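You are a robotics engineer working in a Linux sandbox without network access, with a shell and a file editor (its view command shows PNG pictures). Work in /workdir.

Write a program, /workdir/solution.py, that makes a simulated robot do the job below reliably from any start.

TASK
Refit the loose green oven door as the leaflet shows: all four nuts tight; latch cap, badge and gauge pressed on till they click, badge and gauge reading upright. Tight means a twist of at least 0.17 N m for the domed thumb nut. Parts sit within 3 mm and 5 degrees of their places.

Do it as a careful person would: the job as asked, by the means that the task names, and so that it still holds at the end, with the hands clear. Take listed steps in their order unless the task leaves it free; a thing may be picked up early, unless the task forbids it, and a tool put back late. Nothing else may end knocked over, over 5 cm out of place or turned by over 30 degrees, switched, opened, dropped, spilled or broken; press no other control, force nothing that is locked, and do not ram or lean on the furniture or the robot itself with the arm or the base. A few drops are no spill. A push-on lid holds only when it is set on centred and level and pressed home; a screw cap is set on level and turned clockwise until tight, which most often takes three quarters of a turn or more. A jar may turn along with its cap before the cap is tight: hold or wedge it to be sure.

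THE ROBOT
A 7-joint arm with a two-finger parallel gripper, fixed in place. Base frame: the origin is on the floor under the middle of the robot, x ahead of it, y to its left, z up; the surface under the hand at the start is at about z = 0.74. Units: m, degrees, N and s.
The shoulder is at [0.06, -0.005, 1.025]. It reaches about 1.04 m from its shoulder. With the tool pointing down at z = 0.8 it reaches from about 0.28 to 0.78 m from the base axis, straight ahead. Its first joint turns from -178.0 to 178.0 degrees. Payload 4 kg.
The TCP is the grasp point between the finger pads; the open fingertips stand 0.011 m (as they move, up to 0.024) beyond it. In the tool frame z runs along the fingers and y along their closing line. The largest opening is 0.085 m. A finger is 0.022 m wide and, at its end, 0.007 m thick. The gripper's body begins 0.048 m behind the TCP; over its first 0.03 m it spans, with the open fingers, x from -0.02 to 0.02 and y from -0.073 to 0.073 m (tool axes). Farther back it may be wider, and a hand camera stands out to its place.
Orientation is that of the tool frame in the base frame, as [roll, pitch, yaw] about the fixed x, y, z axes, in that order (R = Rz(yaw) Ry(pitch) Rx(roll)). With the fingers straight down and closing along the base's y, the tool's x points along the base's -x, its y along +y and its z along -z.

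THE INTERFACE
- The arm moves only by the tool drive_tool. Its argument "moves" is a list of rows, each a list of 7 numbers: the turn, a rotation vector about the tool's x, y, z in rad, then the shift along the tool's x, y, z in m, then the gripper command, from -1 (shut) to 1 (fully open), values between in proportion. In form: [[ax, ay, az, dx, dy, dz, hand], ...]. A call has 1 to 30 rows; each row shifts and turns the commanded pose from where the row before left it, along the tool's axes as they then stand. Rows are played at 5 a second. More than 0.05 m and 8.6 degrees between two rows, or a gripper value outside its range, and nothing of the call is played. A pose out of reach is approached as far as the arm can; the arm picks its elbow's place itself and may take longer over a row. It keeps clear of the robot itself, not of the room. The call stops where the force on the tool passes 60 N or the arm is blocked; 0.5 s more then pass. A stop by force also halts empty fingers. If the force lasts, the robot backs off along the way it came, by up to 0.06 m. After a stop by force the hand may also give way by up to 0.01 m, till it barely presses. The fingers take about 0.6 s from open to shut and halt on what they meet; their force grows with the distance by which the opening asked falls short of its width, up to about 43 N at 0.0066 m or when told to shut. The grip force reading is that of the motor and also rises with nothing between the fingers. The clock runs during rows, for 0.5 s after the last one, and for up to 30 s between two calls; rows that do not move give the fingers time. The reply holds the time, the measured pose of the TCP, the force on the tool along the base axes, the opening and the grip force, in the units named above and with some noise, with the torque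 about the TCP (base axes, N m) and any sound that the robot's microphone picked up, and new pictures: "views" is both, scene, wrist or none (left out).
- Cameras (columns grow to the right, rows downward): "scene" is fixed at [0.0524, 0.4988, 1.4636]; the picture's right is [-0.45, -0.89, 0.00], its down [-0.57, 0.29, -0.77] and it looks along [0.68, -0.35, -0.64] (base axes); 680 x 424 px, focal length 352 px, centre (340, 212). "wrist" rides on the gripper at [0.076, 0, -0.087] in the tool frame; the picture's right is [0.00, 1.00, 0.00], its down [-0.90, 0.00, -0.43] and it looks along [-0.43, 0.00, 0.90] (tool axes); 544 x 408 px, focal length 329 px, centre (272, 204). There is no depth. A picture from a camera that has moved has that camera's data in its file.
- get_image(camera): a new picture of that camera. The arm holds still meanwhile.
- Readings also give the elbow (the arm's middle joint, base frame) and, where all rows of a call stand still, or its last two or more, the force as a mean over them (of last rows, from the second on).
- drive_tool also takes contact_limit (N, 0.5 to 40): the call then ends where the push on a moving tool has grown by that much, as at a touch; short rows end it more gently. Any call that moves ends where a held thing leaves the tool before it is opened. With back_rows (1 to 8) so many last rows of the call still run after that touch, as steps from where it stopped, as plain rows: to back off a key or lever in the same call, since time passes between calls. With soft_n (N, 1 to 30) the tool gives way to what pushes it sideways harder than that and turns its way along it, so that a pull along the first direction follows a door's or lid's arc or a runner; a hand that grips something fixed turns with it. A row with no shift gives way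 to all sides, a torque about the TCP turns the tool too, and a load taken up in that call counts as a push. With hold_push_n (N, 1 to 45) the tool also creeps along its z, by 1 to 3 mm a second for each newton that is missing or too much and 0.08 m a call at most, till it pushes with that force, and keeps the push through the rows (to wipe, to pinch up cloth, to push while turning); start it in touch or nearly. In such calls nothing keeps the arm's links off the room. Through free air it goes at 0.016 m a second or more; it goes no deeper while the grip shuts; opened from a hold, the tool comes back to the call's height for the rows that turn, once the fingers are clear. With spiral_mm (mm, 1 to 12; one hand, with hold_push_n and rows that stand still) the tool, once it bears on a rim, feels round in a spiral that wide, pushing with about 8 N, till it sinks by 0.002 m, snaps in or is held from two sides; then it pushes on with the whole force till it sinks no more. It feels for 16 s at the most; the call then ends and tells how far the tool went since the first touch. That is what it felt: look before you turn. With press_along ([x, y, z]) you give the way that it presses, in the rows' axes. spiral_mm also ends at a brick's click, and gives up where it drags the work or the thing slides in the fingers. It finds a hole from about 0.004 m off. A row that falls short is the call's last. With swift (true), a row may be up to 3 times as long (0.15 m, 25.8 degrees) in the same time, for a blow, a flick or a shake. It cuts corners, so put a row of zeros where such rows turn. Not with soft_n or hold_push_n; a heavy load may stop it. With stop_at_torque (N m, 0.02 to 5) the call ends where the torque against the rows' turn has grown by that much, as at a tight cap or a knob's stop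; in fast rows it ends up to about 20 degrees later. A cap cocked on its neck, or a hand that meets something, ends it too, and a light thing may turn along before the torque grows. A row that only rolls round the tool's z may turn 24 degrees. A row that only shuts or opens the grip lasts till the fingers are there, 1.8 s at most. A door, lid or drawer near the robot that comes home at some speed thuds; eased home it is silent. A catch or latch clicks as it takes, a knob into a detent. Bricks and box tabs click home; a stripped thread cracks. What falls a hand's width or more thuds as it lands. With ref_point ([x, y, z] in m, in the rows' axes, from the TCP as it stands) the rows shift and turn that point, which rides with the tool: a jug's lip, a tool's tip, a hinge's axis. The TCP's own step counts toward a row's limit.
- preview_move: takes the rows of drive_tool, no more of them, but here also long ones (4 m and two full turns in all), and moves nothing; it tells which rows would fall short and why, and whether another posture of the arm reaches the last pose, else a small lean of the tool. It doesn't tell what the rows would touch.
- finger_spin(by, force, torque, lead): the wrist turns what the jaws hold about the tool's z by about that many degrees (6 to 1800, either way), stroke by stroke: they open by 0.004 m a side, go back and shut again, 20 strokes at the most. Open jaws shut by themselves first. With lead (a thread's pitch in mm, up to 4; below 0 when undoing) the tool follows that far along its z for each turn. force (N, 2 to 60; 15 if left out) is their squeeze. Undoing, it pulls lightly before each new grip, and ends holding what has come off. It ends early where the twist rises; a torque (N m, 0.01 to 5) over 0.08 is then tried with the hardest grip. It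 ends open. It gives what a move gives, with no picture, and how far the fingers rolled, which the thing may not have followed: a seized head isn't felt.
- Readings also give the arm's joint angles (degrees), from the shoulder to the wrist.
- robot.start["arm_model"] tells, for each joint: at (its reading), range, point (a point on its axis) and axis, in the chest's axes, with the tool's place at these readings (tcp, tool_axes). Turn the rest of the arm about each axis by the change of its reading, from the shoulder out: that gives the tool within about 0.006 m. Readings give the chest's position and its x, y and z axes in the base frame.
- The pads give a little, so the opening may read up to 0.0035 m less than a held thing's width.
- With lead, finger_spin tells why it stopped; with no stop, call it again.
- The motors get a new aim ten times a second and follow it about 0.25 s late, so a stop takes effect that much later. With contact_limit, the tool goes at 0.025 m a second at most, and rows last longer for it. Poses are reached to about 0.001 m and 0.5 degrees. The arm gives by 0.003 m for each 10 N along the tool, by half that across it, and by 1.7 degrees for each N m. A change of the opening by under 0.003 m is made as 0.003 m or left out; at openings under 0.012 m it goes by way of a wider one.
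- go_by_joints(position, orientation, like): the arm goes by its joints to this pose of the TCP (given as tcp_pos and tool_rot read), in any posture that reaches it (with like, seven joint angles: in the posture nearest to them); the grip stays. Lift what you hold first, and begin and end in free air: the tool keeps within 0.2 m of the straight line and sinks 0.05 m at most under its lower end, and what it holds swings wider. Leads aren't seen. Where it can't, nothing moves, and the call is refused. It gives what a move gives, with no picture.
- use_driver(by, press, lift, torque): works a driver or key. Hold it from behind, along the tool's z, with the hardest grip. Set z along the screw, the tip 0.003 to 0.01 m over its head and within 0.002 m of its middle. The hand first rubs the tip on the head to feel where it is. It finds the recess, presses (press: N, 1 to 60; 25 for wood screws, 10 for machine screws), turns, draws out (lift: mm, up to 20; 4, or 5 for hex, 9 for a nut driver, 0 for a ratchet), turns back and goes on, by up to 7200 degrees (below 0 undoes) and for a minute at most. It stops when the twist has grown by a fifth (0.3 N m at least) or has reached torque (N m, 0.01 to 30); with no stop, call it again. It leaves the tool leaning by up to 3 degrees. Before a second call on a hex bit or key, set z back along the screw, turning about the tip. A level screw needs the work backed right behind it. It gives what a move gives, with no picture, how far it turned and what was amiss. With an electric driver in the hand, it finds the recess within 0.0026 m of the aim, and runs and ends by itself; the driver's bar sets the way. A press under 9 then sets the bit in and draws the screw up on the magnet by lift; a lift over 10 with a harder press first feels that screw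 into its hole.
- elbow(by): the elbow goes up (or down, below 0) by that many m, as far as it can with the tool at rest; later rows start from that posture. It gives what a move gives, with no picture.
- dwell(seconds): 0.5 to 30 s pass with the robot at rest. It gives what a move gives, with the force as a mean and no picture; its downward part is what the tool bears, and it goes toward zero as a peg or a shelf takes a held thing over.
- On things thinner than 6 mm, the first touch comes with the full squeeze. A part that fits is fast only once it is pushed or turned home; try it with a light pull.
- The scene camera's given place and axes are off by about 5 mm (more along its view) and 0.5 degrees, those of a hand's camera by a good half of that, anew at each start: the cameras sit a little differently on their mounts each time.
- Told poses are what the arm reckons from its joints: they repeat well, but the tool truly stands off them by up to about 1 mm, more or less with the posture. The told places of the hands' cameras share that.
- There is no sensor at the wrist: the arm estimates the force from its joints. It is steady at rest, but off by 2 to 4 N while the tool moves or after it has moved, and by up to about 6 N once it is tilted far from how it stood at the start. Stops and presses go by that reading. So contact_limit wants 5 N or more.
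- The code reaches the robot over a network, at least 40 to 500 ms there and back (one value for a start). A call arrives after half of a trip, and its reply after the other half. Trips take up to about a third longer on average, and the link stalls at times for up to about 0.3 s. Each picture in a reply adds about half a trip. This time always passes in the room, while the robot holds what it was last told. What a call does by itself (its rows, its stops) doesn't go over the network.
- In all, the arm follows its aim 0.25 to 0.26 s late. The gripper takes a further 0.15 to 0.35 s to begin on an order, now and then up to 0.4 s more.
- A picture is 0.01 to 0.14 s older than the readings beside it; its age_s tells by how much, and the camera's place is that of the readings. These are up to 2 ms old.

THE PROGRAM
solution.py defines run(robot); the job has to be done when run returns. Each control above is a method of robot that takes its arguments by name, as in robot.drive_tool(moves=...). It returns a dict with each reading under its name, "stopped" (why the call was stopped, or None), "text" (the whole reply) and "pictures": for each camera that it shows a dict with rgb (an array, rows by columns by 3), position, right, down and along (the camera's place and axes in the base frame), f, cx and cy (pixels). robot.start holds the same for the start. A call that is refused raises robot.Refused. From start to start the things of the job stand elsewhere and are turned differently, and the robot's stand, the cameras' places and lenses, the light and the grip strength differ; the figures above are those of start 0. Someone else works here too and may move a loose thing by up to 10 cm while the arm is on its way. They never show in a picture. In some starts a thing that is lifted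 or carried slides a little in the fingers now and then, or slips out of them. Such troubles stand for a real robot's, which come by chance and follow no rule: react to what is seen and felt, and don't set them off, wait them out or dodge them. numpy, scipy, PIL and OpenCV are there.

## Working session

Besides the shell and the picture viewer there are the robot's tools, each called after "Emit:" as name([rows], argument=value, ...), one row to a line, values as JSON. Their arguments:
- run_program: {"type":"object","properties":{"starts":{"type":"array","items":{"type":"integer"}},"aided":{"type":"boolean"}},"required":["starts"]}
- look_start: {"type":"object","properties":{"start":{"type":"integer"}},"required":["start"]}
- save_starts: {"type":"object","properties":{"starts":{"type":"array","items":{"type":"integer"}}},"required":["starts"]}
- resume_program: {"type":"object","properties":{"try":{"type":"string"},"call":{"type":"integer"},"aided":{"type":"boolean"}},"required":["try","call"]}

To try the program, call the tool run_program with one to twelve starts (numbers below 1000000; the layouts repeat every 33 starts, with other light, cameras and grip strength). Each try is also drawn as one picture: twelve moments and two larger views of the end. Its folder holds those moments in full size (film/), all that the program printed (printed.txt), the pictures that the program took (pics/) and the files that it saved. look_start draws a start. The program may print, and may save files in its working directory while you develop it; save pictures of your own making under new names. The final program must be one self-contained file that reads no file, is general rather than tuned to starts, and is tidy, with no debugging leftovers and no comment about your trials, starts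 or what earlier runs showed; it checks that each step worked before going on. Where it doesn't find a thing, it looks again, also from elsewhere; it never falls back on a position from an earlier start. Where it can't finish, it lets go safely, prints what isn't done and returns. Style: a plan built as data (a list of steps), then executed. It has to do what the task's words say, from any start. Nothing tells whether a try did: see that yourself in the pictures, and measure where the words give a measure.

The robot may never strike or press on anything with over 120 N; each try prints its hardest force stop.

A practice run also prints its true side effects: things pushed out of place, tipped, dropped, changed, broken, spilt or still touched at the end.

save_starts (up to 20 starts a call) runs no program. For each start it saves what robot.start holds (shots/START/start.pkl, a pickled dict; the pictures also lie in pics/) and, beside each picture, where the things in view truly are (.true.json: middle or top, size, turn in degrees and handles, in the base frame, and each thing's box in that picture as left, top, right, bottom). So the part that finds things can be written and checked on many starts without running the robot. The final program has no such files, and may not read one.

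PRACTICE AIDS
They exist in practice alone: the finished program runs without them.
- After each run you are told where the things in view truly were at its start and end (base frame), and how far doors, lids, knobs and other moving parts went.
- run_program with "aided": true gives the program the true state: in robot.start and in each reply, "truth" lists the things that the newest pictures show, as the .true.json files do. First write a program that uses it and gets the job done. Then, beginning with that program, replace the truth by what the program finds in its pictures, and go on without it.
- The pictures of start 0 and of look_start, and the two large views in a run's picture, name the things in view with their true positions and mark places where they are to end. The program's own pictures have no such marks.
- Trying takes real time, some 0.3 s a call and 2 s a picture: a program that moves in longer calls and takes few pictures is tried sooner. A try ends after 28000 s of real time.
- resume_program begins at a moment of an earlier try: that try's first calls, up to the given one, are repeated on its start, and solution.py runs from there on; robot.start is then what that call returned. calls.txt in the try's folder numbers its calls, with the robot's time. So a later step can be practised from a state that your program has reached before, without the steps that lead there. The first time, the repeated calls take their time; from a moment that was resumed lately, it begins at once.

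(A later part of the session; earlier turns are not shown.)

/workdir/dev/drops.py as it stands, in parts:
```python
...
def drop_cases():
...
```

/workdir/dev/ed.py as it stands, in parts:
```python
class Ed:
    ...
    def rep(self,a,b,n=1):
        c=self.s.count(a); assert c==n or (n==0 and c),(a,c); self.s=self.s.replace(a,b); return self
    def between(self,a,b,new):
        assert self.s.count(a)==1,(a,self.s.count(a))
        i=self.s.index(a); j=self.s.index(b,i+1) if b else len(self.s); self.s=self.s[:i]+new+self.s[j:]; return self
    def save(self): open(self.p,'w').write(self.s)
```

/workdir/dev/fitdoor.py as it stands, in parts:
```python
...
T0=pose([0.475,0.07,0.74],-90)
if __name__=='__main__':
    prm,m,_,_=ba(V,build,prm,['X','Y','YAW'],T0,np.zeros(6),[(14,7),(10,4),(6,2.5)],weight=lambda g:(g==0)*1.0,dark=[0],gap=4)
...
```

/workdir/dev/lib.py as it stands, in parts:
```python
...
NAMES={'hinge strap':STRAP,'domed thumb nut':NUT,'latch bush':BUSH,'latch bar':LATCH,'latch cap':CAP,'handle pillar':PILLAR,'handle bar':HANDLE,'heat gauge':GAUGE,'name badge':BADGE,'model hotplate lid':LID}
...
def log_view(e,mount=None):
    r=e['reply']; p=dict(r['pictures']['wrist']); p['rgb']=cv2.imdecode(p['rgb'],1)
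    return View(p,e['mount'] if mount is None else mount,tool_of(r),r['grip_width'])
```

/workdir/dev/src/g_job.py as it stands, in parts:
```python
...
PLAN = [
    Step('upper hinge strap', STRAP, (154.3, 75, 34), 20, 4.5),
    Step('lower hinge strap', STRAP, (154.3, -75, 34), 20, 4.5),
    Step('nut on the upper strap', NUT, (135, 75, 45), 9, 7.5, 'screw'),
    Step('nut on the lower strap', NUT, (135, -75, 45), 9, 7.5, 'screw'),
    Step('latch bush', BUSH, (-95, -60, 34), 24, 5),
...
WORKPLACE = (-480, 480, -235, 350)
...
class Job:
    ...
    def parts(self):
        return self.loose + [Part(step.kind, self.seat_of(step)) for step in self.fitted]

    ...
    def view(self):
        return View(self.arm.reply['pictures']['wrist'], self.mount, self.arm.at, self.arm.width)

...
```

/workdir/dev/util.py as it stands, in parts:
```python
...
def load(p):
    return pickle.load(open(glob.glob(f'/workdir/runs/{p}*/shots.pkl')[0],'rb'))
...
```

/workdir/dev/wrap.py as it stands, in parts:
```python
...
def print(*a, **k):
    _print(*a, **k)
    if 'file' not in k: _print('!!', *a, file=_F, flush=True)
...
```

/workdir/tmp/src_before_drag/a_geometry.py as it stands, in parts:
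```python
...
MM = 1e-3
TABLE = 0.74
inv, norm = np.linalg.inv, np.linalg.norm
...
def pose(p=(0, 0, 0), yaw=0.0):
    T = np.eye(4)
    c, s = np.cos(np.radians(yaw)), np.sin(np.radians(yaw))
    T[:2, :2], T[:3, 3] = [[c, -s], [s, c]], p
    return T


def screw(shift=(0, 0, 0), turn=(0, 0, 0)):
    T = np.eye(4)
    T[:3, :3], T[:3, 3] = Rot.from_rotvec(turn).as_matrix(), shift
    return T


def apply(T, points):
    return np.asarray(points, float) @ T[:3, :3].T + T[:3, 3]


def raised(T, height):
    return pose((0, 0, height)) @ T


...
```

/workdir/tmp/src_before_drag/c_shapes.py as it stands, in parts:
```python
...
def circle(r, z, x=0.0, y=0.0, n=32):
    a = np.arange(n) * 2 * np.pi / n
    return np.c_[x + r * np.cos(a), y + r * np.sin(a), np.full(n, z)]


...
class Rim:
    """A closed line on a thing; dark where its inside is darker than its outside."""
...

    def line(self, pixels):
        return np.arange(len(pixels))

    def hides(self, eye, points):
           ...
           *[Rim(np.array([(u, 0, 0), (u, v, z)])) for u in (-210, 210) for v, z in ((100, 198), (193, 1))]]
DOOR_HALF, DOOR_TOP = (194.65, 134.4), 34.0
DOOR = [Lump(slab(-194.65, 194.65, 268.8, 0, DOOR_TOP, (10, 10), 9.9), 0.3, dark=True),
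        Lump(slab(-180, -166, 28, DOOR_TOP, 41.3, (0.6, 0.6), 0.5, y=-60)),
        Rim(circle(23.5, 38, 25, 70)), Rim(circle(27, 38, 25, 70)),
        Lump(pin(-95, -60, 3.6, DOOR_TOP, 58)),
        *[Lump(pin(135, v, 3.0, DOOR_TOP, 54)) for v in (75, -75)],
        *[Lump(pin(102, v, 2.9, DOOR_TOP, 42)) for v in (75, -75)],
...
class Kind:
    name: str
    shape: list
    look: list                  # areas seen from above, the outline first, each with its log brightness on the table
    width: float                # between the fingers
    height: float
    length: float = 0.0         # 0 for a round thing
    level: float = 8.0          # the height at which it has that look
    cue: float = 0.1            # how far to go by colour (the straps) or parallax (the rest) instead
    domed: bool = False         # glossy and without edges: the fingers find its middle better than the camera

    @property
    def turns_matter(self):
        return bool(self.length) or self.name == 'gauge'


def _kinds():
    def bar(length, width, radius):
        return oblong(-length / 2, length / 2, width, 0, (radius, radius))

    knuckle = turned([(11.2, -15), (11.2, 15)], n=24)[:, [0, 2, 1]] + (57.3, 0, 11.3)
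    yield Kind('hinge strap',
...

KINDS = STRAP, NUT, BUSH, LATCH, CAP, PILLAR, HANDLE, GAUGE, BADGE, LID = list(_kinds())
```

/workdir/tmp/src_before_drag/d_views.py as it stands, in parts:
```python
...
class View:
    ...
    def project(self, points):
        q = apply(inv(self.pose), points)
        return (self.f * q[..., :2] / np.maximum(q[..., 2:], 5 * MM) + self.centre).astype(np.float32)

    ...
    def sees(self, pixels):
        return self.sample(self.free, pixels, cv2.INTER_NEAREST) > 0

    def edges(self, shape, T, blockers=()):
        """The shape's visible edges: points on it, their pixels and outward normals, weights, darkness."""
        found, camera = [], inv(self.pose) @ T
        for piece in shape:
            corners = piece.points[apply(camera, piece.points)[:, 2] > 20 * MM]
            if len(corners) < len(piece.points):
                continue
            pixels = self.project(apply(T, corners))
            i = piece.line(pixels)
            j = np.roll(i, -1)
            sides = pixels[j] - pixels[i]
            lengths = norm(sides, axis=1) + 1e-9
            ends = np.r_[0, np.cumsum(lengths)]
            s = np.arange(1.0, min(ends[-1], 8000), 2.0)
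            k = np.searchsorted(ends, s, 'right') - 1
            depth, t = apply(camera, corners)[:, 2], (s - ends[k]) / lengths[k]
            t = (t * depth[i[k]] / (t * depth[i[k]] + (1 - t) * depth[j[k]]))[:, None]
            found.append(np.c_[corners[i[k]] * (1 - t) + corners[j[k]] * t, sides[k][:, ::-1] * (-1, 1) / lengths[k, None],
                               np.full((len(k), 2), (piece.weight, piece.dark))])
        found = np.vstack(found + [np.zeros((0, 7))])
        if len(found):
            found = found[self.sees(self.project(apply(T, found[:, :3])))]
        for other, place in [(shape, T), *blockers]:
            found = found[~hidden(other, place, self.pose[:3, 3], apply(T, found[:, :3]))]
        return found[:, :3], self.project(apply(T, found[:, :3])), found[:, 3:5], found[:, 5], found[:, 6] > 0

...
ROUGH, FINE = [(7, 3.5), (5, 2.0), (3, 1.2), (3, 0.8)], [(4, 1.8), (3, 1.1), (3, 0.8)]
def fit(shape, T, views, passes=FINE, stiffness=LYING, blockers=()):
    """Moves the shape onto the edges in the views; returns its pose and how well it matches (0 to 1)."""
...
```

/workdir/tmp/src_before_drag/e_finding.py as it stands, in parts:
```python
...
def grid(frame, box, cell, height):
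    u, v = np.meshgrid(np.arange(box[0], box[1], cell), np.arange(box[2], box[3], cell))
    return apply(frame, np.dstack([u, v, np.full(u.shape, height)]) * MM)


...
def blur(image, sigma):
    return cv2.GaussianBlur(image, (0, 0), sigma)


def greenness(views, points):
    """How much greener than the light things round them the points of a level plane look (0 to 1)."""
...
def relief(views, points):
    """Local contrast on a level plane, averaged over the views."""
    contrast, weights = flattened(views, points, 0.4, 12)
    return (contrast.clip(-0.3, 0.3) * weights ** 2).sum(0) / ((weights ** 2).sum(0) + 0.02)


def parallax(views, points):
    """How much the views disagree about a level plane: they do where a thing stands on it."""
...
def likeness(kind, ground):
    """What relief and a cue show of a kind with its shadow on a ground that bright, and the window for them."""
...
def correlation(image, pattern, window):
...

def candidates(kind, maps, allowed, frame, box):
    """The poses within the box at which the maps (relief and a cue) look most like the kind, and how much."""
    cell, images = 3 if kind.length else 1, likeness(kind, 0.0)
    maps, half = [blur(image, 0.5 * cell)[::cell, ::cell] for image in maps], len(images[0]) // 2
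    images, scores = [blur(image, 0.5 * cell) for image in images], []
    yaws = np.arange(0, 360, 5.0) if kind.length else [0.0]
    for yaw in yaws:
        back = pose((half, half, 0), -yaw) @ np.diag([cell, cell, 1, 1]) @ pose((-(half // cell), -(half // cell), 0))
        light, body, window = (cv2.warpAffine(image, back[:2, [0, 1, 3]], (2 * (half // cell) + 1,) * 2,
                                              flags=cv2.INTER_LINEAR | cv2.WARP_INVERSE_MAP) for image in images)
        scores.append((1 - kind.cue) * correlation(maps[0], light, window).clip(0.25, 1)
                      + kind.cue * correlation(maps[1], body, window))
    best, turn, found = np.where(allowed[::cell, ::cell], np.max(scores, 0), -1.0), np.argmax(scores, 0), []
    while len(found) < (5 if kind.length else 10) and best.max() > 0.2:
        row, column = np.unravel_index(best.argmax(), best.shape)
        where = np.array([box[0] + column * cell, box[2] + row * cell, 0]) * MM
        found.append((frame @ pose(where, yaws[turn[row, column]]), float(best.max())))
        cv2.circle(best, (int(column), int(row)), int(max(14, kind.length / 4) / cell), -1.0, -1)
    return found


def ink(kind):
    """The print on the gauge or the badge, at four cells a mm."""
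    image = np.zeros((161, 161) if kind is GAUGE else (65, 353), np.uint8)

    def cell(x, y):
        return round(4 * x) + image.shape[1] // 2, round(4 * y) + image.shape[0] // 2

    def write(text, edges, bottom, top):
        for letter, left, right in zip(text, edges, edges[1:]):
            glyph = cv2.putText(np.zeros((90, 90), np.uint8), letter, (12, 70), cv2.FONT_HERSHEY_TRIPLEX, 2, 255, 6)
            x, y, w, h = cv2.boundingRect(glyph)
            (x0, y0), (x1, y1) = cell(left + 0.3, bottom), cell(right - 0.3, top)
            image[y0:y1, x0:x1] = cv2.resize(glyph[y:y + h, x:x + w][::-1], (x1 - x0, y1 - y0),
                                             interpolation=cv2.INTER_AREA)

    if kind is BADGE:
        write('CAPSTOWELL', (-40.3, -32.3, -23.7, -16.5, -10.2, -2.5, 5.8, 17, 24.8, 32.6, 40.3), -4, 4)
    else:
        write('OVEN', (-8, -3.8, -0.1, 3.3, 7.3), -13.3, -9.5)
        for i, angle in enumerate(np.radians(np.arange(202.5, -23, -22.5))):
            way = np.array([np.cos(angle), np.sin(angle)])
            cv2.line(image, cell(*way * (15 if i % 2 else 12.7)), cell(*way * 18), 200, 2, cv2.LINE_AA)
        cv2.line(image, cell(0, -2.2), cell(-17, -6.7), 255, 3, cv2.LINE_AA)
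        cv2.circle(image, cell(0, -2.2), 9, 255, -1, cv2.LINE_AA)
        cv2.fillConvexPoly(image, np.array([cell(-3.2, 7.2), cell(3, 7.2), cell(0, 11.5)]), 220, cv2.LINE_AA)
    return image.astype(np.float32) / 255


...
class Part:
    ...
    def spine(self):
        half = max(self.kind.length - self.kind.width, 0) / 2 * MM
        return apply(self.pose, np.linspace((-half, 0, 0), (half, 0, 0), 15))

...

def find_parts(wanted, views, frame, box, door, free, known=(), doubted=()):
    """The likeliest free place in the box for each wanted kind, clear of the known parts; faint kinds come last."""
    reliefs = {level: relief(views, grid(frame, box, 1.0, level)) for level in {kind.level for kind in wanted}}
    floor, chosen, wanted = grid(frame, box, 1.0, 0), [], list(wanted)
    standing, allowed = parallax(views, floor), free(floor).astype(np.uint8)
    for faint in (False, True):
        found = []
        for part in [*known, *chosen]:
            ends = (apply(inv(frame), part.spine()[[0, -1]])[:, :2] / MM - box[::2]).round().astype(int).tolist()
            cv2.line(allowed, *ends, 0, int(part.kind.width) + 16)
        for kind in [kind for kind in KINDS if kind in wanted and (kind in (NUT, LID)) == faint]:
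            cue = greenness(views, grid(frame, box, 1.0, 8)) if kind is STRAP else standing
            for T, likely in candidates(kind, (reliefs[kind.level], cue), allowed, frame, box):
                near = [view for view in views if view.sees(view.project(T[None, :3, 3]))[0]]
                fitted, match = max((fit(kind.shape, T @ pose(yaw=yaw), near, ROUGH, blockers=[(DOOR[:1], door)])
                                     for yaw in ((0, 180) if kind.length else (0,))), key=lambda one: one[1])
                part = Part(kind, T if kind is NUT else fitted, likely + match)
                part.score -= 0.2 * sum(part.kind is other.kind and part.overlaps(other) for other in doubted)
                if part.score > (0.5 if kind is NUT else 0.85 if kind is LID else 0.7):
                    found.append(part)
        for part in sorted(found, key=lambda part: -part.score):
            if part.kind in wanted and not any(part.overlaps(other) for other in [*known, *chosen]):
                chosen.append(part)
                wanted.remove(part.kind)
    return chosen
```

View /workdir/tmp/a.png

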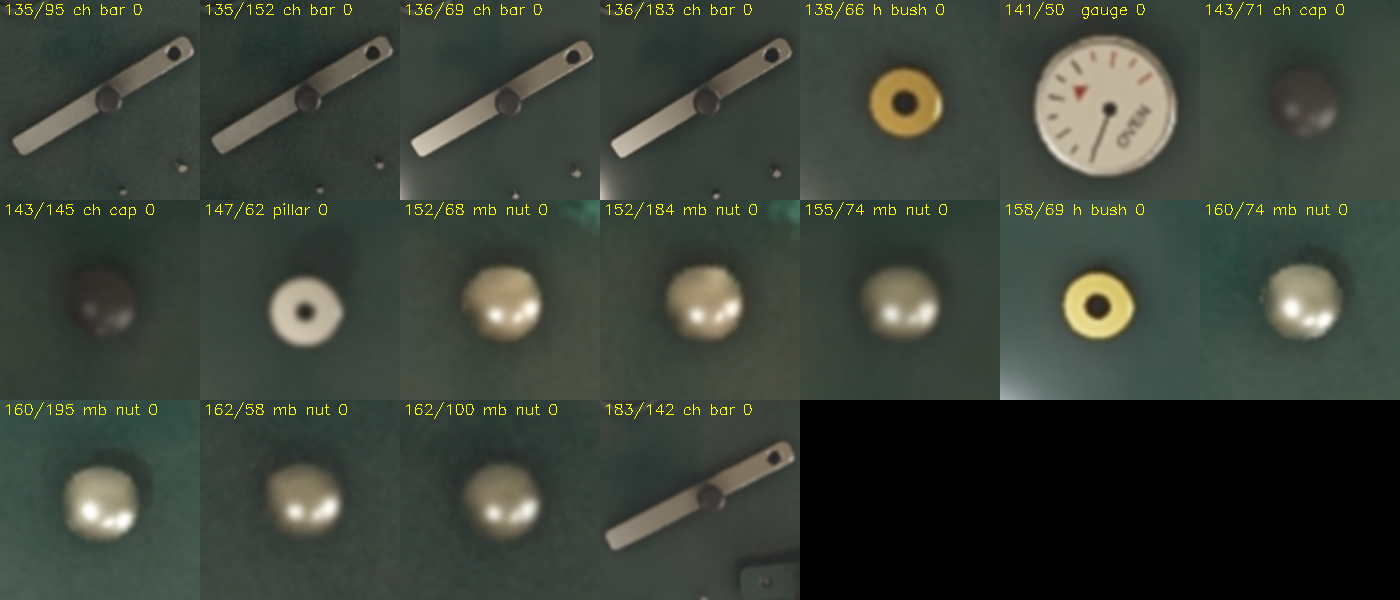

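View /workdir/tmp/b.png

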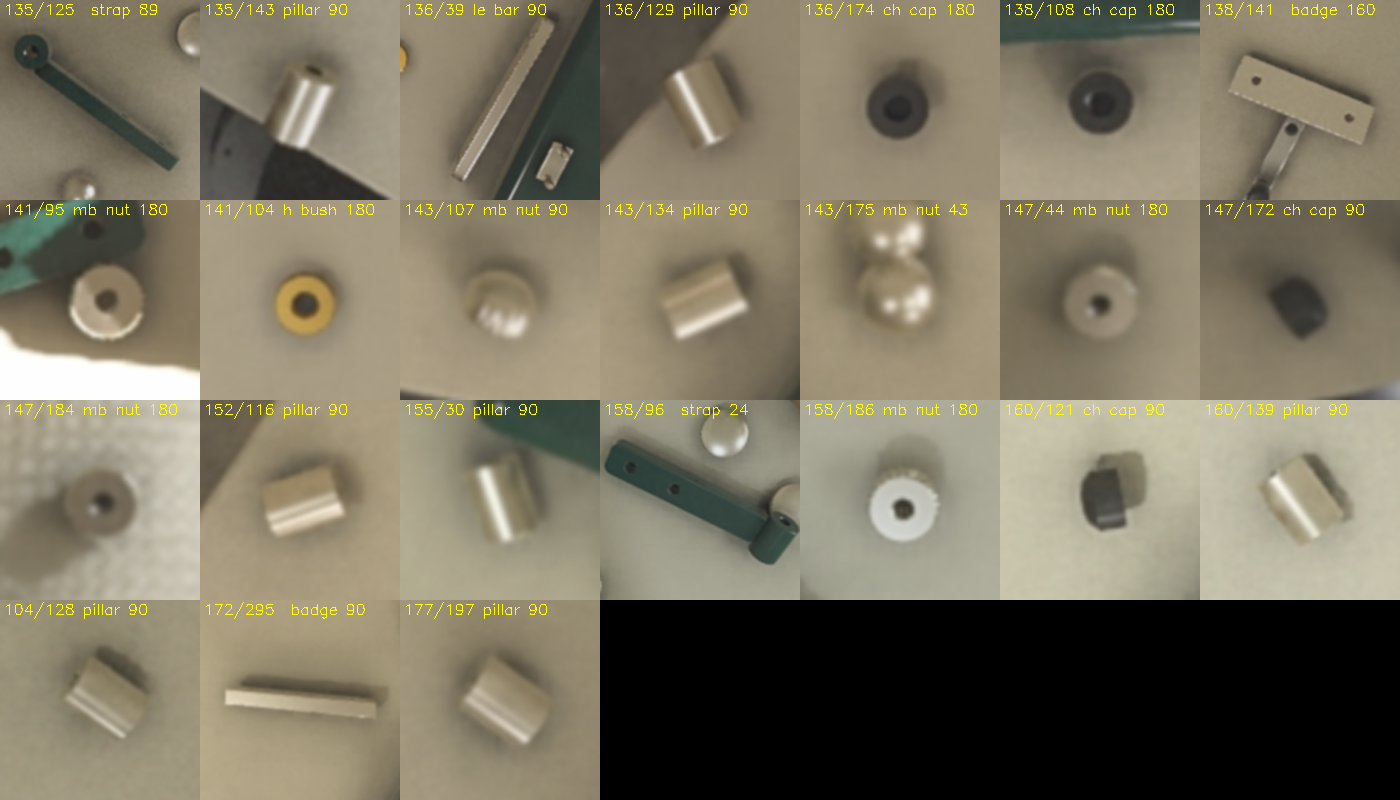

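```bash
cd /workdir/dev; python - <<'E'
from ed import Ed
c=Ed('c_shapes.py')
c.rep("""    def line(self, pixels):
        return np.arange(len(pixels))
""","""    def ahead(self, depth):
        \"\"\"Its corners, cut back to where depth is positive.\"\"\"
        return self.points if depth.min() > 0 else self.points[:0]

    def line(self, pixels):
        return np.arange(len(pixels))
""")
c.rep("""    def line(self, pixels):
        return cv2.convexHull""","""    def ahead(self, depth):
        front, back = depth > 0, depth <= 0
        t = (depth[front, None] / (depth[front, None] - depth[back][::8]))[..., None]
        cut = self.points[front, None] * (1 - t) + self.points[back][::8] * t
        return np.vstack([self.points[front], cut[::2].reshape(-1, 3)])

    def line(self, pixels):
        return cv2.convexHull""")
c.rep("""the fingers find its middle better than the camera

""","""the fingers find its middle better than the camera
    upright: 'Kind' = None      # the same thing the right way up, if this is a way of lying fallen over
    turn: tuple = (0, 0, 0)     # then the turn, in degrees about its axes, from which it falls nearer to upright

    def __post_init__(self):
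        self.upright = self.upright or self

    @property
    def fallen(self):
        return self.upright is not self

""")
c.rep("""KINDS = STRAP, NUT, BUSH, LATCH, CAP, PILLAR, HANDLE, GAUGE, BADGE, LID = list(_kinds())
""","""def fallen(kind, tip, turn, tone, bores=(), cue=0.1):
    \"\"\"The kind tipped over by these degrees about its axes; bores are holes (x, radius) in its underside.\"\"\"
    pieces = kind.shape + [Rim(circle(r, 0, x)[::-1], 2.0, dark=True) for x, r in bores]
    points = [apply(screw(turn=np.radians(tip)), piece.points) / MM for piece in pieces]
    low, high = points[0].min(0), points[0].max(0)
    middle = (low + high) / 2 * (not kind.length, 1, 0) + (0, 0, np.vstack(points)[:, 2].min())
    points = [p - middle for p in points]
    top = np.vstack(points)[:, 2].max()
    look = [(p[ConvexHull(p[:, :2]).vertices], tone) for p, piece in zip(points, pieces) if isinstance(piece, Lump)]
    look += [(p, tone - 0.8) for p, piece in zip(points, pieces) if piece.dark and p[:, 2].min() > top - 0.1]
    inverted = 180 in tip
    return Kind(kind.name, [type(piece)(p, piece.weight, piece.dark) for p, piece in zip(points, pieces)], look,
                high[1] - low[1], top, kind.length or (0.0 if inverted else high[0] - low[0]),
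                round(top * (1 if inverted else 0.7)), cue, upright=kind, turn=turn)


STRAP, NUT, BUSH, LATCH, CAP, PILLAR, HANDLE, GAUGE, BADGE, LID = _kinds()
KINDS = [STRAP, NUT, BUSH, LATCH, CAP, PILLAR, HANDLE, GAUGE, BADGE, LID,
         *[fallen(STRAP, (side * 90, 0, 0), (side * -50, 0, 0), -0.8, cue=0.5) for side in (1, -1)],
         fallen(HANDLE, (90, 0, 0), (-50, 0, 0), 0.1),
         fallen(BADGE, (90, 0, 0), (-50, 0, 0), 0.1),
         fallen(BADGE, (180, 0, 0), (0, -105, 0), 0.1, [(-35, 2.7), (35, 2.7)]),
         fallen(PILLAR, (0, 90, 0), (0, -80, 0), 0.05, [(0, 3.3)], 0.4),
         fallen(BUSH, (0, 90, 0), (0, -80, 0), -0.15),
         fallen(NUT, (0, 90, 0), (0, -80, 0), -0.05, [(0, 3.3)], 0.6),
         fallen(NUT, (0, 180, 0), (0, -90, 0), 0.0, [(0, 3.3)]),
         fallen(CAP, (0, 90, 0), (0, -80, 0), -1.1),
         fallen(CAP, (0, 180, 0), (0, -90, 0), -0.9, [(0, 4.7)])]
""")
c.save()
d=Ed('d_views.py')
d.rep("""            corners = piece.points[apply(camera, piece.points)[:, 2] > 20 * MM]
            if len(corners) < len(piece.points):
                continue""","""            corners = piece.ahead(apply(camera, piece.points)[:, 2] - 35 * MM)
            if len(corners) < 2:
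                continue""").rep("min(ends[-1], 8000)","min(ends[-1], 12000)")
d.save()
e=Ed('e_finding.py')
e.between("def candidates(","def ink(",'''def candidates(kind, maps, allowed, frame, box, ground):
    """The poses within the box at which the maps (relief and a cue) look most like the kind, and how much."""
    cell, images = 1 + kind.length // 50 if kind.length else 1, likeness(kind, ground)
    cell = int(cell)
    maps, half = [blur(image, 0.5 * cell)[::cell, ::cell] for image in maps], len(images[0]) // 2
    images, scores = [blur(image, 0.5 * cell) for image in images], []
    yaws = np.arange(0, 360, 15 / cell) if kind.length else [0.0]
    for yaw in yaws:
        back = pose((half, half, 0), -yaw) @ np.diag([cell, cell, 1, 1]) @ pose((-(half // cell), -(half // cell), 0))
        light, body, window = (cv2.warpAffine(image, back[:2, [0, 1, 3]], (2 * (half // cell) + 1,) * 2,
                                              flags=cv2.INTER_LINEAR | cv2.WARP_INVERSE_MAP) for image in images)
        share = 0.6 if ground else kind.cue
        scores.append((1 - share) * correlation(maps[0], light, window).clip(0.25, 1)
                      + share * correlation(maps[1], body, window))
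    best, turn, found = np.where(allowed[::cell, ::cell], np.max(scores, 0), -1.0), np.argmax(scores, 0), []
    while len(found) < (5 if kind.length else 10) and best.max() > 0.2:
        row, column = np.unravel_index(best.argmax(), best.shape)
        where = np.array([box[0] + column * cell, box[2] + row * cell, 0]) * MM
        found.append((frame @ pose(where, yaws[turn[row, column]]), float(best.max())))
        cv2.circle(best, (int(column), int(row)), int(max(14, kind.length / 4) / cell), -1.0, -1)
    return found


''')
e.rep("""    cell, images = 1 + kind.length // 50 if kind.length else 1, likeness(kind, ground)
    cell = int(cell)
""","""    cell, images = 1 + int(kind.length // 50), likeness(kind, ground)
""")
e.between("def find_parts(",None,'''def sightings(kinds, views, frame, box, allowed, blockers):
    """Parts of these kinds that may lie within the box on the frame's level, the table's or the door's."""
    on_door, found = frame[2, 3] > TABLE + 10 * MM, []
    reliefs = {level: relief(views, grid(frame, box, 1.0, level)) for level in {kind.level for kind in kinds}}
    standing, green = parallax(views, grid(frame, box, 1.0, 0)), greenness(views, grid(frame, box, 1.0, 8))
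    for kind in kinds:
        cue = (standing, green, 1 - green, standing)[2 * on_door + (kind.upright is STRAP)]
        for T, likely in candidates(kind, (reliefs[kind.level], cue), allowed, frame, box, DOOR_TONE * on_door):
            near = [view for view in views if view.sees(view.project(T[None, :3, 3]))[0]]
            fitted, match = max((fit(kind.shape, T @ pose(yaw=yaw), near, ROUGH, blockers=blockers)
                                 for yaw in ((0, 180) if kind.length else (0,))), key=lambda one: one[1])
            found.append(Part(kind, T if kind is NUT else fitted, likely + match))
    return found
''')
e.save()
Ed('c_shapes.py').rep("DOOR_HALF, DOOR_TOP = (194.65, 134.4), 34.0","DOOR_HALF, DOOR_TOP, DOOR_TONE = (194.65, 134.4), 34.0, -0.8").save()
E
cat > t_fs.py <<'E'
# sightings of all forms on both grounds, for every drop case -> cache
from drops import *
from multiprocessing import Pool
cv2.setNumThreads(1)
C=drop_cases()
def job_of(c):
    e=c['es'][-1]; job=Job.__new__(Job); job.door=job.bench=e['door']; job.leaflet=c['leaflet']; job.fitted=[PLAN[i] for i in c['fitted']]; job.held=None
    by={k.name:k for k in KINDS if not k.fallen}; job.loose=[Part(by[n],p) for n,p in e['loose']]; job.doubted=[]
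    return job
def one(n):
    c=C[n]; job=job_of(c); views=[log_view(e) for e in c['es']]; kind=NAMES[c['t']['name']]
    v=views[1]; ray=v.pose[:3,2]; target=v.pose[:3,3]+ray*0.33
    u,w,_=apply(inv(job.bench),target)/MM
    box=tuple(np.clip(np.round([u-190,u+190,w-190,w+190]),np.repeat(WORKPLACE[::2],2),np.repeat(WORKPLACE[1::2],2)))
    out=[]; t0=time.time()
    for level,free in((0,job.over_table),(DOOR_TOP,job.over_door)):
        frame=raised(job.bench,level*MM); allowed=free(grid(frame,box,1.0,0)).astype(np.uint8)
        for part in job.parts():
            ends=(apply(inv(frame),part.spine()[[0,-1]])[:,:2]/MM-box[::2]).round().astype(int).tolist()
            cv2.line(allowed,*ends,0,int(part.kind.width)+16)
        out+=[(KINDS.index(p.kind),p.pose,p.score) for p in sightings([k for k in KINDS if k.upright is kind],views,frame,box,allowed,[(DOOR[:1],job.door)])]
    return out,time.time()-t0
if __name__=='__main__':
    with Pool(os.cpu_count()) as p: R=p.map(one,range(len(C)),1)
    pickle.dump(R,open('/workdir/tmp/fs.pkl','wb')); print(max(r[1] for r in R))
E
nproc; time python t_fs.py
```

```text
2
9.646949291229248
real	6m14.150s
user	9m44.873s
sys	0m3.146s
```

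```bash
cd /workdir/dev; cat > t_fs2.py <<'E'
from drops import *
C=drop_cases(); R=pickle.load(open('/workdir/tmp/fs.pkl','rb'))
def nm(k): k=KINDS[k]; return 'U' if not k.fallen else ('I' if abs(k.turn[1])>85 else 'S')
from collections import defaultdict
D=defaultdict(list)
for c,(r,_) in zip(C,R):
    t=c['t']; 
    if t['foot_top_z'][0]<0.7: continue
    want='U' if t['tilt']<50 or (t['tilt']>130 and 'bush' in t['name']) else 'S' if t['tilt']<130 else 'I'; door=t['foot_top_z'][0]>0.76
    near=lambda T:norm(T[:2,3]-t['centre'][:2])<0.012 and (T[2,3]>0.76)==door
    best={f:max([s for k,T,s in r if nm(k)==f and near(T)],default=0) for f in 'USI'}
    far={f:max([s for k,T,s in r if nm(k)==f and not near(T) and norm(T[:2,3]-t['centre'][:2])>0.03 and T[2,3]<0.76],default=0) for f in 'USI'}
    fd=max([s for k,T,s in r if not near(T) and T[2,3]>0.76],default=0)
    err=min([(-s,norm(T[:2,3]-t['centre'][:2])*1000) for k,T,s in r if nm(k)==want and near(T)],default=(0,99))[1]
    D[(t['name'],want,door)].append([best['U'],best['S'],best['I'],far['U'],far['S'],far['I'],fd,err,best[want]-max(v for f,v in best.items() if f!=want)])
print('at true place U S I | false on table U S I | false on door | err | margin')
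for k,v in sorted(D.items()):
    v=np.array(v)
    if len(v)<=3 or k[1]!='U':
        for x in v: print('%-16s %s %s'%(k[0],k[1],'door' if k[2] else '    '),' '.join('%.2f'%a for a in x))
    else: print('%-16s %s %s'%(k[0],k[1],'door' if k[2] else '    '),'n=%d'%len(v),' '.join('%.2f/%.2f'%(a.min(),a.max()) for a in v.T[:3]),'|',' '.join('%.2f'%a.max() for a in v.T[3:8]),'| %.2f med %.2f'%(v[:,8].min(),np.median(v[:,8])))
E
python t_fs2.py
```

```text
at true place U S I | false on table U S I | false on door | err | margin
domed thumb nut  I      0.89 0.84 1.21 0.62 0.76 0.43 0.65 1.27 0.32
domed thumb nut  I      0.92 0.78 1.26 0.55 0.62 0.41 0.57 0.98 0.34
domed thumb nut  I      0.83 0.81 0.67 0.64 0.69 0.51 0.60 1.33 -0.16
domed thumb nut  I      0.91 0.92 1.26 0.67 0.65 0.58 0.59 0.75 0.34
domed thumb nut  S      1.01 0.94 0.51 0.47 0.52 0.38 0.73 1.76 -0.07
domed thumb nut  U      n=46 0.75/1.12 0.66/1.02 0.43/0.83 | 1.00 0.90 1.23 1.12 6.02 | -0.08 med 0.07
domed thumb nut  U door n=7 1.09/1.21 1.10/1.22 1.02/1.12 | 0.93 0.68 0.43 0.84 1.09 | -0.04 med 0.00
handle bar       S      0.89 1.29 0.00 0.73 0.94 0.00 0.68 1.14 0.40
handle bar       U      n=9 1.25/1.50 0.00/0.75 0.00/0.00 | 0.98 0.77 0.00 0.89 1.90 | 0.68 med 0.78
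handle pillar    S      0.50 0.87 0.00 0.51 0.67 0.00 1.06 6.79 0.37
handle pillar    S      0.47 0.95 0.00 0.46 0.64 0.00 0.00 4.82 0.48
handle pillar    S      0.69 1.15 0.00 0.46 0.61 0.00 1.04 1.96 0.45
handle pillar    S      0.60 1.04 0.00 0.52 0.64 0.00 0.00 0.86 0.44
handle pillar    S      0.00 0.61 0.00 0.40 0.50 0.00 0.93 4.28 0.61
handle pillar    S      0.45 0.95 0.00 0.45 0.70 0.00 0.98 1.08 0.50
handle pillar    S      0.58 0.99 0.00 0.42 0.72 0.00 0.00 6.26 0.41
handle pillar    S      0.60 1.06 0.00 0.40 0.61 0.00 0.00 1.11 0.45
handle pillar    U      n=14 0.94/1.34 0.69/0.86 0.00/0.00 | 0.59 0.73 0.00 1.08 1.21 | 0.26 med 0.39
handle pillar    U door 1.16 0.91 0.00 0.39 0.54 0.00 0.63 0.96 0.24
heat gauge       U      n=8 1.12/1.34 0.00/0.00 0.00/0.00 | 0.51 0.00 0.00 0.46 1.65 | 1.12 med 1.20
heat gauge       U door 1.59 0.00 0.00 0.42 0.00 0.00 0.63 1.04 1.59
hinge strap      S      0.88 1.39 0.00 0.72 1.01 0.00 0.73 4.97 0.52
hinge strap      U      n=17 1.10/1.54 0.84/1.03 0.00/0.00 | 1.11 1.01 0.00 0.77 1.58 | 0.22 med 0.38
latch bar        U      n=17 1.07/1.29 0.00/0.00 0.00/0.00 | 0.64 0.00 0.00 0.84 2.09 | 1.07 med 1.20
latch bar        U door n=5 1.47/1.55 0.00/0.00 0.00/0.00 | 0.54 0.00 0.00 1.00 1.18 | 1.47 med 1.53
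latch bush       U      n=8 1.17/1.39 0.74/0.89 0.00/0.00 | 0.64 0.80 0.00 1.05 1.65 | 0.43 med 0.51
latch bush       U door 1.52 0.81 0.00 0.50 0.65 0.00 0.68 1.51 0.71
latch bush       U door 1.56 0.80 0.00 0.58 0.69 0.00 0.76 0.99 0.76
latch cap        I      1.44 1.11 1.44 0.62 0.73 0.61 0.00 1.49 -0.00
latch cap        I      1.21 1.08 1.33 0.53 0.69 0.55 0.63 0.71 0.12
latch cap        S      1.06 1.27 1.02 0.64 0.76 0.68 0.52 0.32 0.21
latch cap        S      1.18 1.09 1.11 0.84 0.88 0.77 0.36 2.01 -0.09
latch cap        U      n=7 0.95/1.45 0.84/1.10 0.77/1.16 | 0.67 0.79 0.66 0.77 1.08 | 0.12 med 0.25
latch cap        U door 0.66 0.68 0.64 0.61 0.74 0.60 0.58 5.11 -0.02
latch cap        U door 0.67 0.70 0.64 0.40 0.60 0.58 0.59 5.73 -0.03
name badge       I      1.05 0.88 1.32 0.62 0.73 0.72 0.38 1.12 0.27
name badge       S      0.74 1.43 0.77 0.58 0.81 0.49 0.60 0.46 0.66
name badge       U      n=7 1.16/1.34 0.00/0.97 1.10/1.31 | 0.88 0.73 0.79 0.61 1.24 | -0.06 med 0.06
```

```bash
cd /workdir/dev; ls; wc -l src/*.py; cat build.sh; cat src/a_geometry.py src/b_arm.py
```

```text
alltruth.py
ba.py
base.py
build.sh
cal.pkl
cand.pkl
collect.py
core.py
data.py
door0.py
door8.pkl
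door8b.pkl
doors.pkl
drops.py
e_finding_old.txt
ed.py
exp1.py
exp2.py
exp3.py
fitdoor.py
fitdoor2.py
fitfinger.py
fitparts.py
lay.py
lib.py
log.txt
rel.pkl
show.sh
src
t_188.py
t_asg.py
t_cal.py
t_dbg.py
t_det.py
t_dis.py
t_drop.py
t_dv.py
t_fing.py
t_fs.py
t_fs2.py
t_hand.py
t_hand2.py
t_leaf.py
t_nt.py
t_nut.py
t_nut2.py
t_nutv.py
t_nv.py
t_plan.py
t_rel.py
t_rel2.py
t_sh.py
t_skew.py
t_skew2.py
t_v.py
t_var.py
t_ver.py
t_ver2.py
util.py
ver.pkl
wrap.py
   64 src/a_geometry.py
  151 src/b_arm.py
  203 src/c_shapes.py
  150 src/d_views.py
  209 src/e_finding.py
  137 src/f_grips.py
  505 src/g_job.py
 1419 total
#!/bin/bash
# usage: build.sh final | build.sh dev "QUICK list"
cd /workdir/dev
cat src/*.py > ../solution.py
if [ "$1" = dev ]; then echo "QUICK = $2" >> ../solution.py; cat wrap.py >> ../solution.py; fi
python -c "import ast;ast.parse(open('/workdir/solution.py').read())" && wc -l ../solution.py
import itertools
import re
from dataclasses import dataclass

import cv2
import numpy as np
from scipy.spatial import ConvexHull, cKDTree
from scipy.spatial.transform import Rotation as Rot

MM = 1e-3
TABLE = 0.74
inv, norm = np.linalg.inv, np.linalg.norm


class Trouble(Exception):
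    """A step did not work."""


# ---------------------------------------------------------------- geometry

def pose(p=(0, 0, 0), yaw=0.0):
    T = np.eye(4)
    c, s = np.cos(np.radians(yaw)), np.sin(np.radians(yaw))
    T[:2, :2], T[:3, 3] = [[c, -s], [s, c]], p
    return T


def screw(shift=(0, 0, 0), turn=(0, 0, 0)):
    T = np.eye(4)
    T[:3, :3], T[:3, 3] = Rot.from_rotvec(turn).as_matrix(), shift
    return T


def apply(T, points):
    return np.asarray(points, float) @ T[:3, :3].T + T[:3, 3]


def raised(T, height):
    return pose((0, 0, height)) @ T


def wrap(angle):
    return (angle + 180.0) % 360.0 - 180.0


def heading(T):
    return np.degrees(np.arctan2(T[1, 0], T[0, 0]))


def turn_of(T):
    return Rot.from_matrix(T[:3, :3]).as_rotvec()


def downward(p, yaw, lean=0.0):
    """Tool pose with the fingers down and the camera towards yaw; lean swings the fingers that way."""
    return pose(p, yaw) @ screw(turn=(0, -np.radians(lean), 0)) @ np.diag([1.0, -1.0, -1.0, 1.0])


def tilt_and_yaw(T):
    axis = np.cross((0, 0, -1.0), T[:3, 2])
    tilt = axis / max(norm(axis), 1e-9) * np.arctan2(norm(axis), -T[2, 2])
    return tilt, heading(screw(turn=-tilt) @ T)


# ---------------------------------------------------------------- the arm

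SHOULDER = np.array([0.06, 0.0, 1.025])
UPPER_ARM, FOREARM, HAND = 0.421, 0.314, 0.310
NEAREST, FARTHEST, WRIST_BEND = 0.26, 0.722, 112.0
OPEN = 85 * MM
CAMERA_AT, CAMERA_AXIS = np.array([0.076, 0, -0.086]), np.array([-0.43, 0, 0.903])


def wrist_of(T):
    """The wrist's centre, from the shoulder."""
    return T[:3, 3] - HAND * T[:3, 2] - SHOULDER


def bearing(T):
    x, y, _ = wrist_of(T)
    return np.degrees(np.arctan2(y, x))


def winding(T):
    """About how far the last joint is turned from its middle."""
    return wrap(tilt_and_yaw(T)[1] - bearing(T))


def stretch(T):
    """+1 where a pose is too far for the arm, -1 where it is too near, else 0."""
    w = wrist_of(T)
    d = norm(w)
    if not NEAREST < d < FARTHEST:
        return 1 if d > NEAREST else -1
    slope = np.arcsin(w[2] / d) - np.arccos((FOREARM ** 2 + d ** 2 - UPPER_ARM ** 2) / (2 * FOREARM * d))
    forearm = np.r_[np.cos(slope) * w[:2] / norm(w[:2]), np.sin(slope)]
    return int(forearm @ T[:3, 2] < np.cos(np.radians(WRIST_BEND)))


def within_reach(T):
    """The pose, shifted towards or away from the robot as far as the arm needs."""
    T = T.copy()
    outward = wrist_of(T)[:2] / norm(wrist_of(T)[:2])
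    for _ in range(150):
        if not stretch(T):
            break
        T[:2, 3] -= stretch(T) * 2 * MM * outward
    return T


def vantage(target, yaw, lean, distance):
    """A tool pose whose camera looks at target, swung about it where the arm needs that."""
    T = pose(target) @ downward((0, 0, 0), yaw, lean) @ pose(-CAMERA_AXIS * distance - CAMERA_AT)
    for _ in range(25):
        if not stretch(T):
            break
        across = np.cross(wrist_of(T), (0, 0, 1.0))
        swing = screw(turn=across / norm(across) * np.radians(2) * stretch(T))
        T = pose(target) @ swing @ pose(-np.asarray(target)) @ T
    return within_reach(T)


class Arm:
    """Turns goals into rows and keeps track of the pose that the robot was told."""

    def __init__(self, robot):
        self.robot, self.opening, self.sounds = robot, OPEN, set()
        self.note(robot.start)

    def note(self, reply, aim=None):
        self.reply = reply
        self.sounds.update(re.findall(r'\w+', str(reply.get('heard', ''))))
        self.at = screw(reply['tcp_pos'], Rot.from_euler('xyz', reply['tool_rot'], degrees=True).as_rotvec())
        miss = None if aim is None or reply['stopped'] else inv(aim) @ self.at
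        if miss is None or norm(miss[:3, 3]) > 2.5 * MM or norm(turn_of(miss)) > np.radians(1.5):
            self.aim, self.landings = self.at, 1
        else:
            self.landings = min(self.landings + 1, 6)
            self.aim = aim @ screw(miss[:3, 3] / self.landings, turn_of(miss) / self.landings)
        return reply

    @property
    def width(self):
        return self.reply['grip_width']

    def play(self, path, **options):
        """Drives through a list of poses; options hold for the last call."""
        while True:
            now, path = path[:30], path[30:]
            steps = [inv(a) @ b for a, b in zip([self.aim] + now, now)]
            rows = [[*map(float, turn_of(s)), *map(float, s[:3, 3]), float(2 * self.opening / OPEN - 1)]
                    for s in steps]
            reply = self.note(self.robot.drive_tool(moves=rows, **({} if path else options)), now[-1])
            if not path or reply['stopped']:
                return reply

    def set_fingers(self, opening, **options):
        self.opening = opening
        return self.note(self.play([self.aim], **options))

    def bear(self, push, rows, **options):
        """Pushes along the tool with that force, standing still for so many rows."""
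        return self.note(self.play([self.aim] * rows, hold_push_n=push, **options))

    def route(self, goals, step):
        path, wound = [self.aim], self.reply['joint angles'][6]
        yaw = bearing(self.aim) + wound + wrap(winding(self.aim) - wound)
        for goal in goals:
            start = path[-1]
            a = np.r_[start[:3, 3], tilt_and_yaw(start)[0], yaw]
            yaw = bearing(goal) + winding(goal)
            b = np.r_[goal[:3, 3], tilt_and_yaw(goal)[0], yaw]
            turn = np.hypot(b[6] - a[6], np.degrees(norm(b[3:6] - a[3:6])))
            n = int(np.ceil(max(norm(b[:3] - a[:3]) / step, turn / 8.2, 1)))
            while True:
                leg = [within_reach(screw(q[:3], q[3:6]) @ downward((0, 0, 0), q[6]))
                       for q in np.linspace(a, b, n + 1)[1:-1]] + [goal]
                steps = [inv(p) @ q for p, q in zip([start] + leg, leg)]
                if all(norm(s[:3, 3]) < 0.049 and norm(turn_of(s)) < np.radians(8.5) for s in steps):
                    break
                if n > 150:
                    raise Trouble('the arm finds no way there')
                n += 1
            path += leg
        return path[1:]

    def go(self, *goals, step=0.047, rest=0, **options):
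        """Moves in free air; makes sure of getting there."""
        for _ in range(3):
            reply = self.play(self.route(goals, step) + [goals[-1]] * rest, **options)
            if reply['stopped']:
                raise Trouble('the arm was stopped on its way: ' + reply['stopped'])
            miss = inv(goals[-1]) @ self.at
            if norm(miss[:3, 3]) < 3 * MM and norm(turn_of(miss)) < np.radians(2):
                return reply
            goals = goals[-1:]
        raise Trouble('the arm falls short of a pose')

    def lift_elbow(self):
        if abs(self.reply['joint angles'][2]) > 30:
            self.note(self.robot.elbow(by=0.2))

    def unwind(self, towards):
        """Takes up the plain elbow-up posture, high over the table and facing that way."""
        for radius, height, aside in ((0.42, 1.04, 0), (0.50, 1.02, 0), (0.42, 1.10, 25), (0.42, 1.10, -25)):
            yaw = float(towards + aside)
            goal = downward(apply(pose((*SHOULDER[:2], height), yaw), (radius, 0, 0)), yaw, 10)
            angles = Rot.from_matrix(goal[:3, :3]).as_euler('xyz', degrees=True)
            try:
                return self.note(self.robot.go_by_joints(position=goal[:3, 3].tolist(), orientation=angles.tolist(),
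                                                         like=[yaw, 15, 0, 90, 0, 65, 0]))
            except self.robot.Refused:
                continue
```

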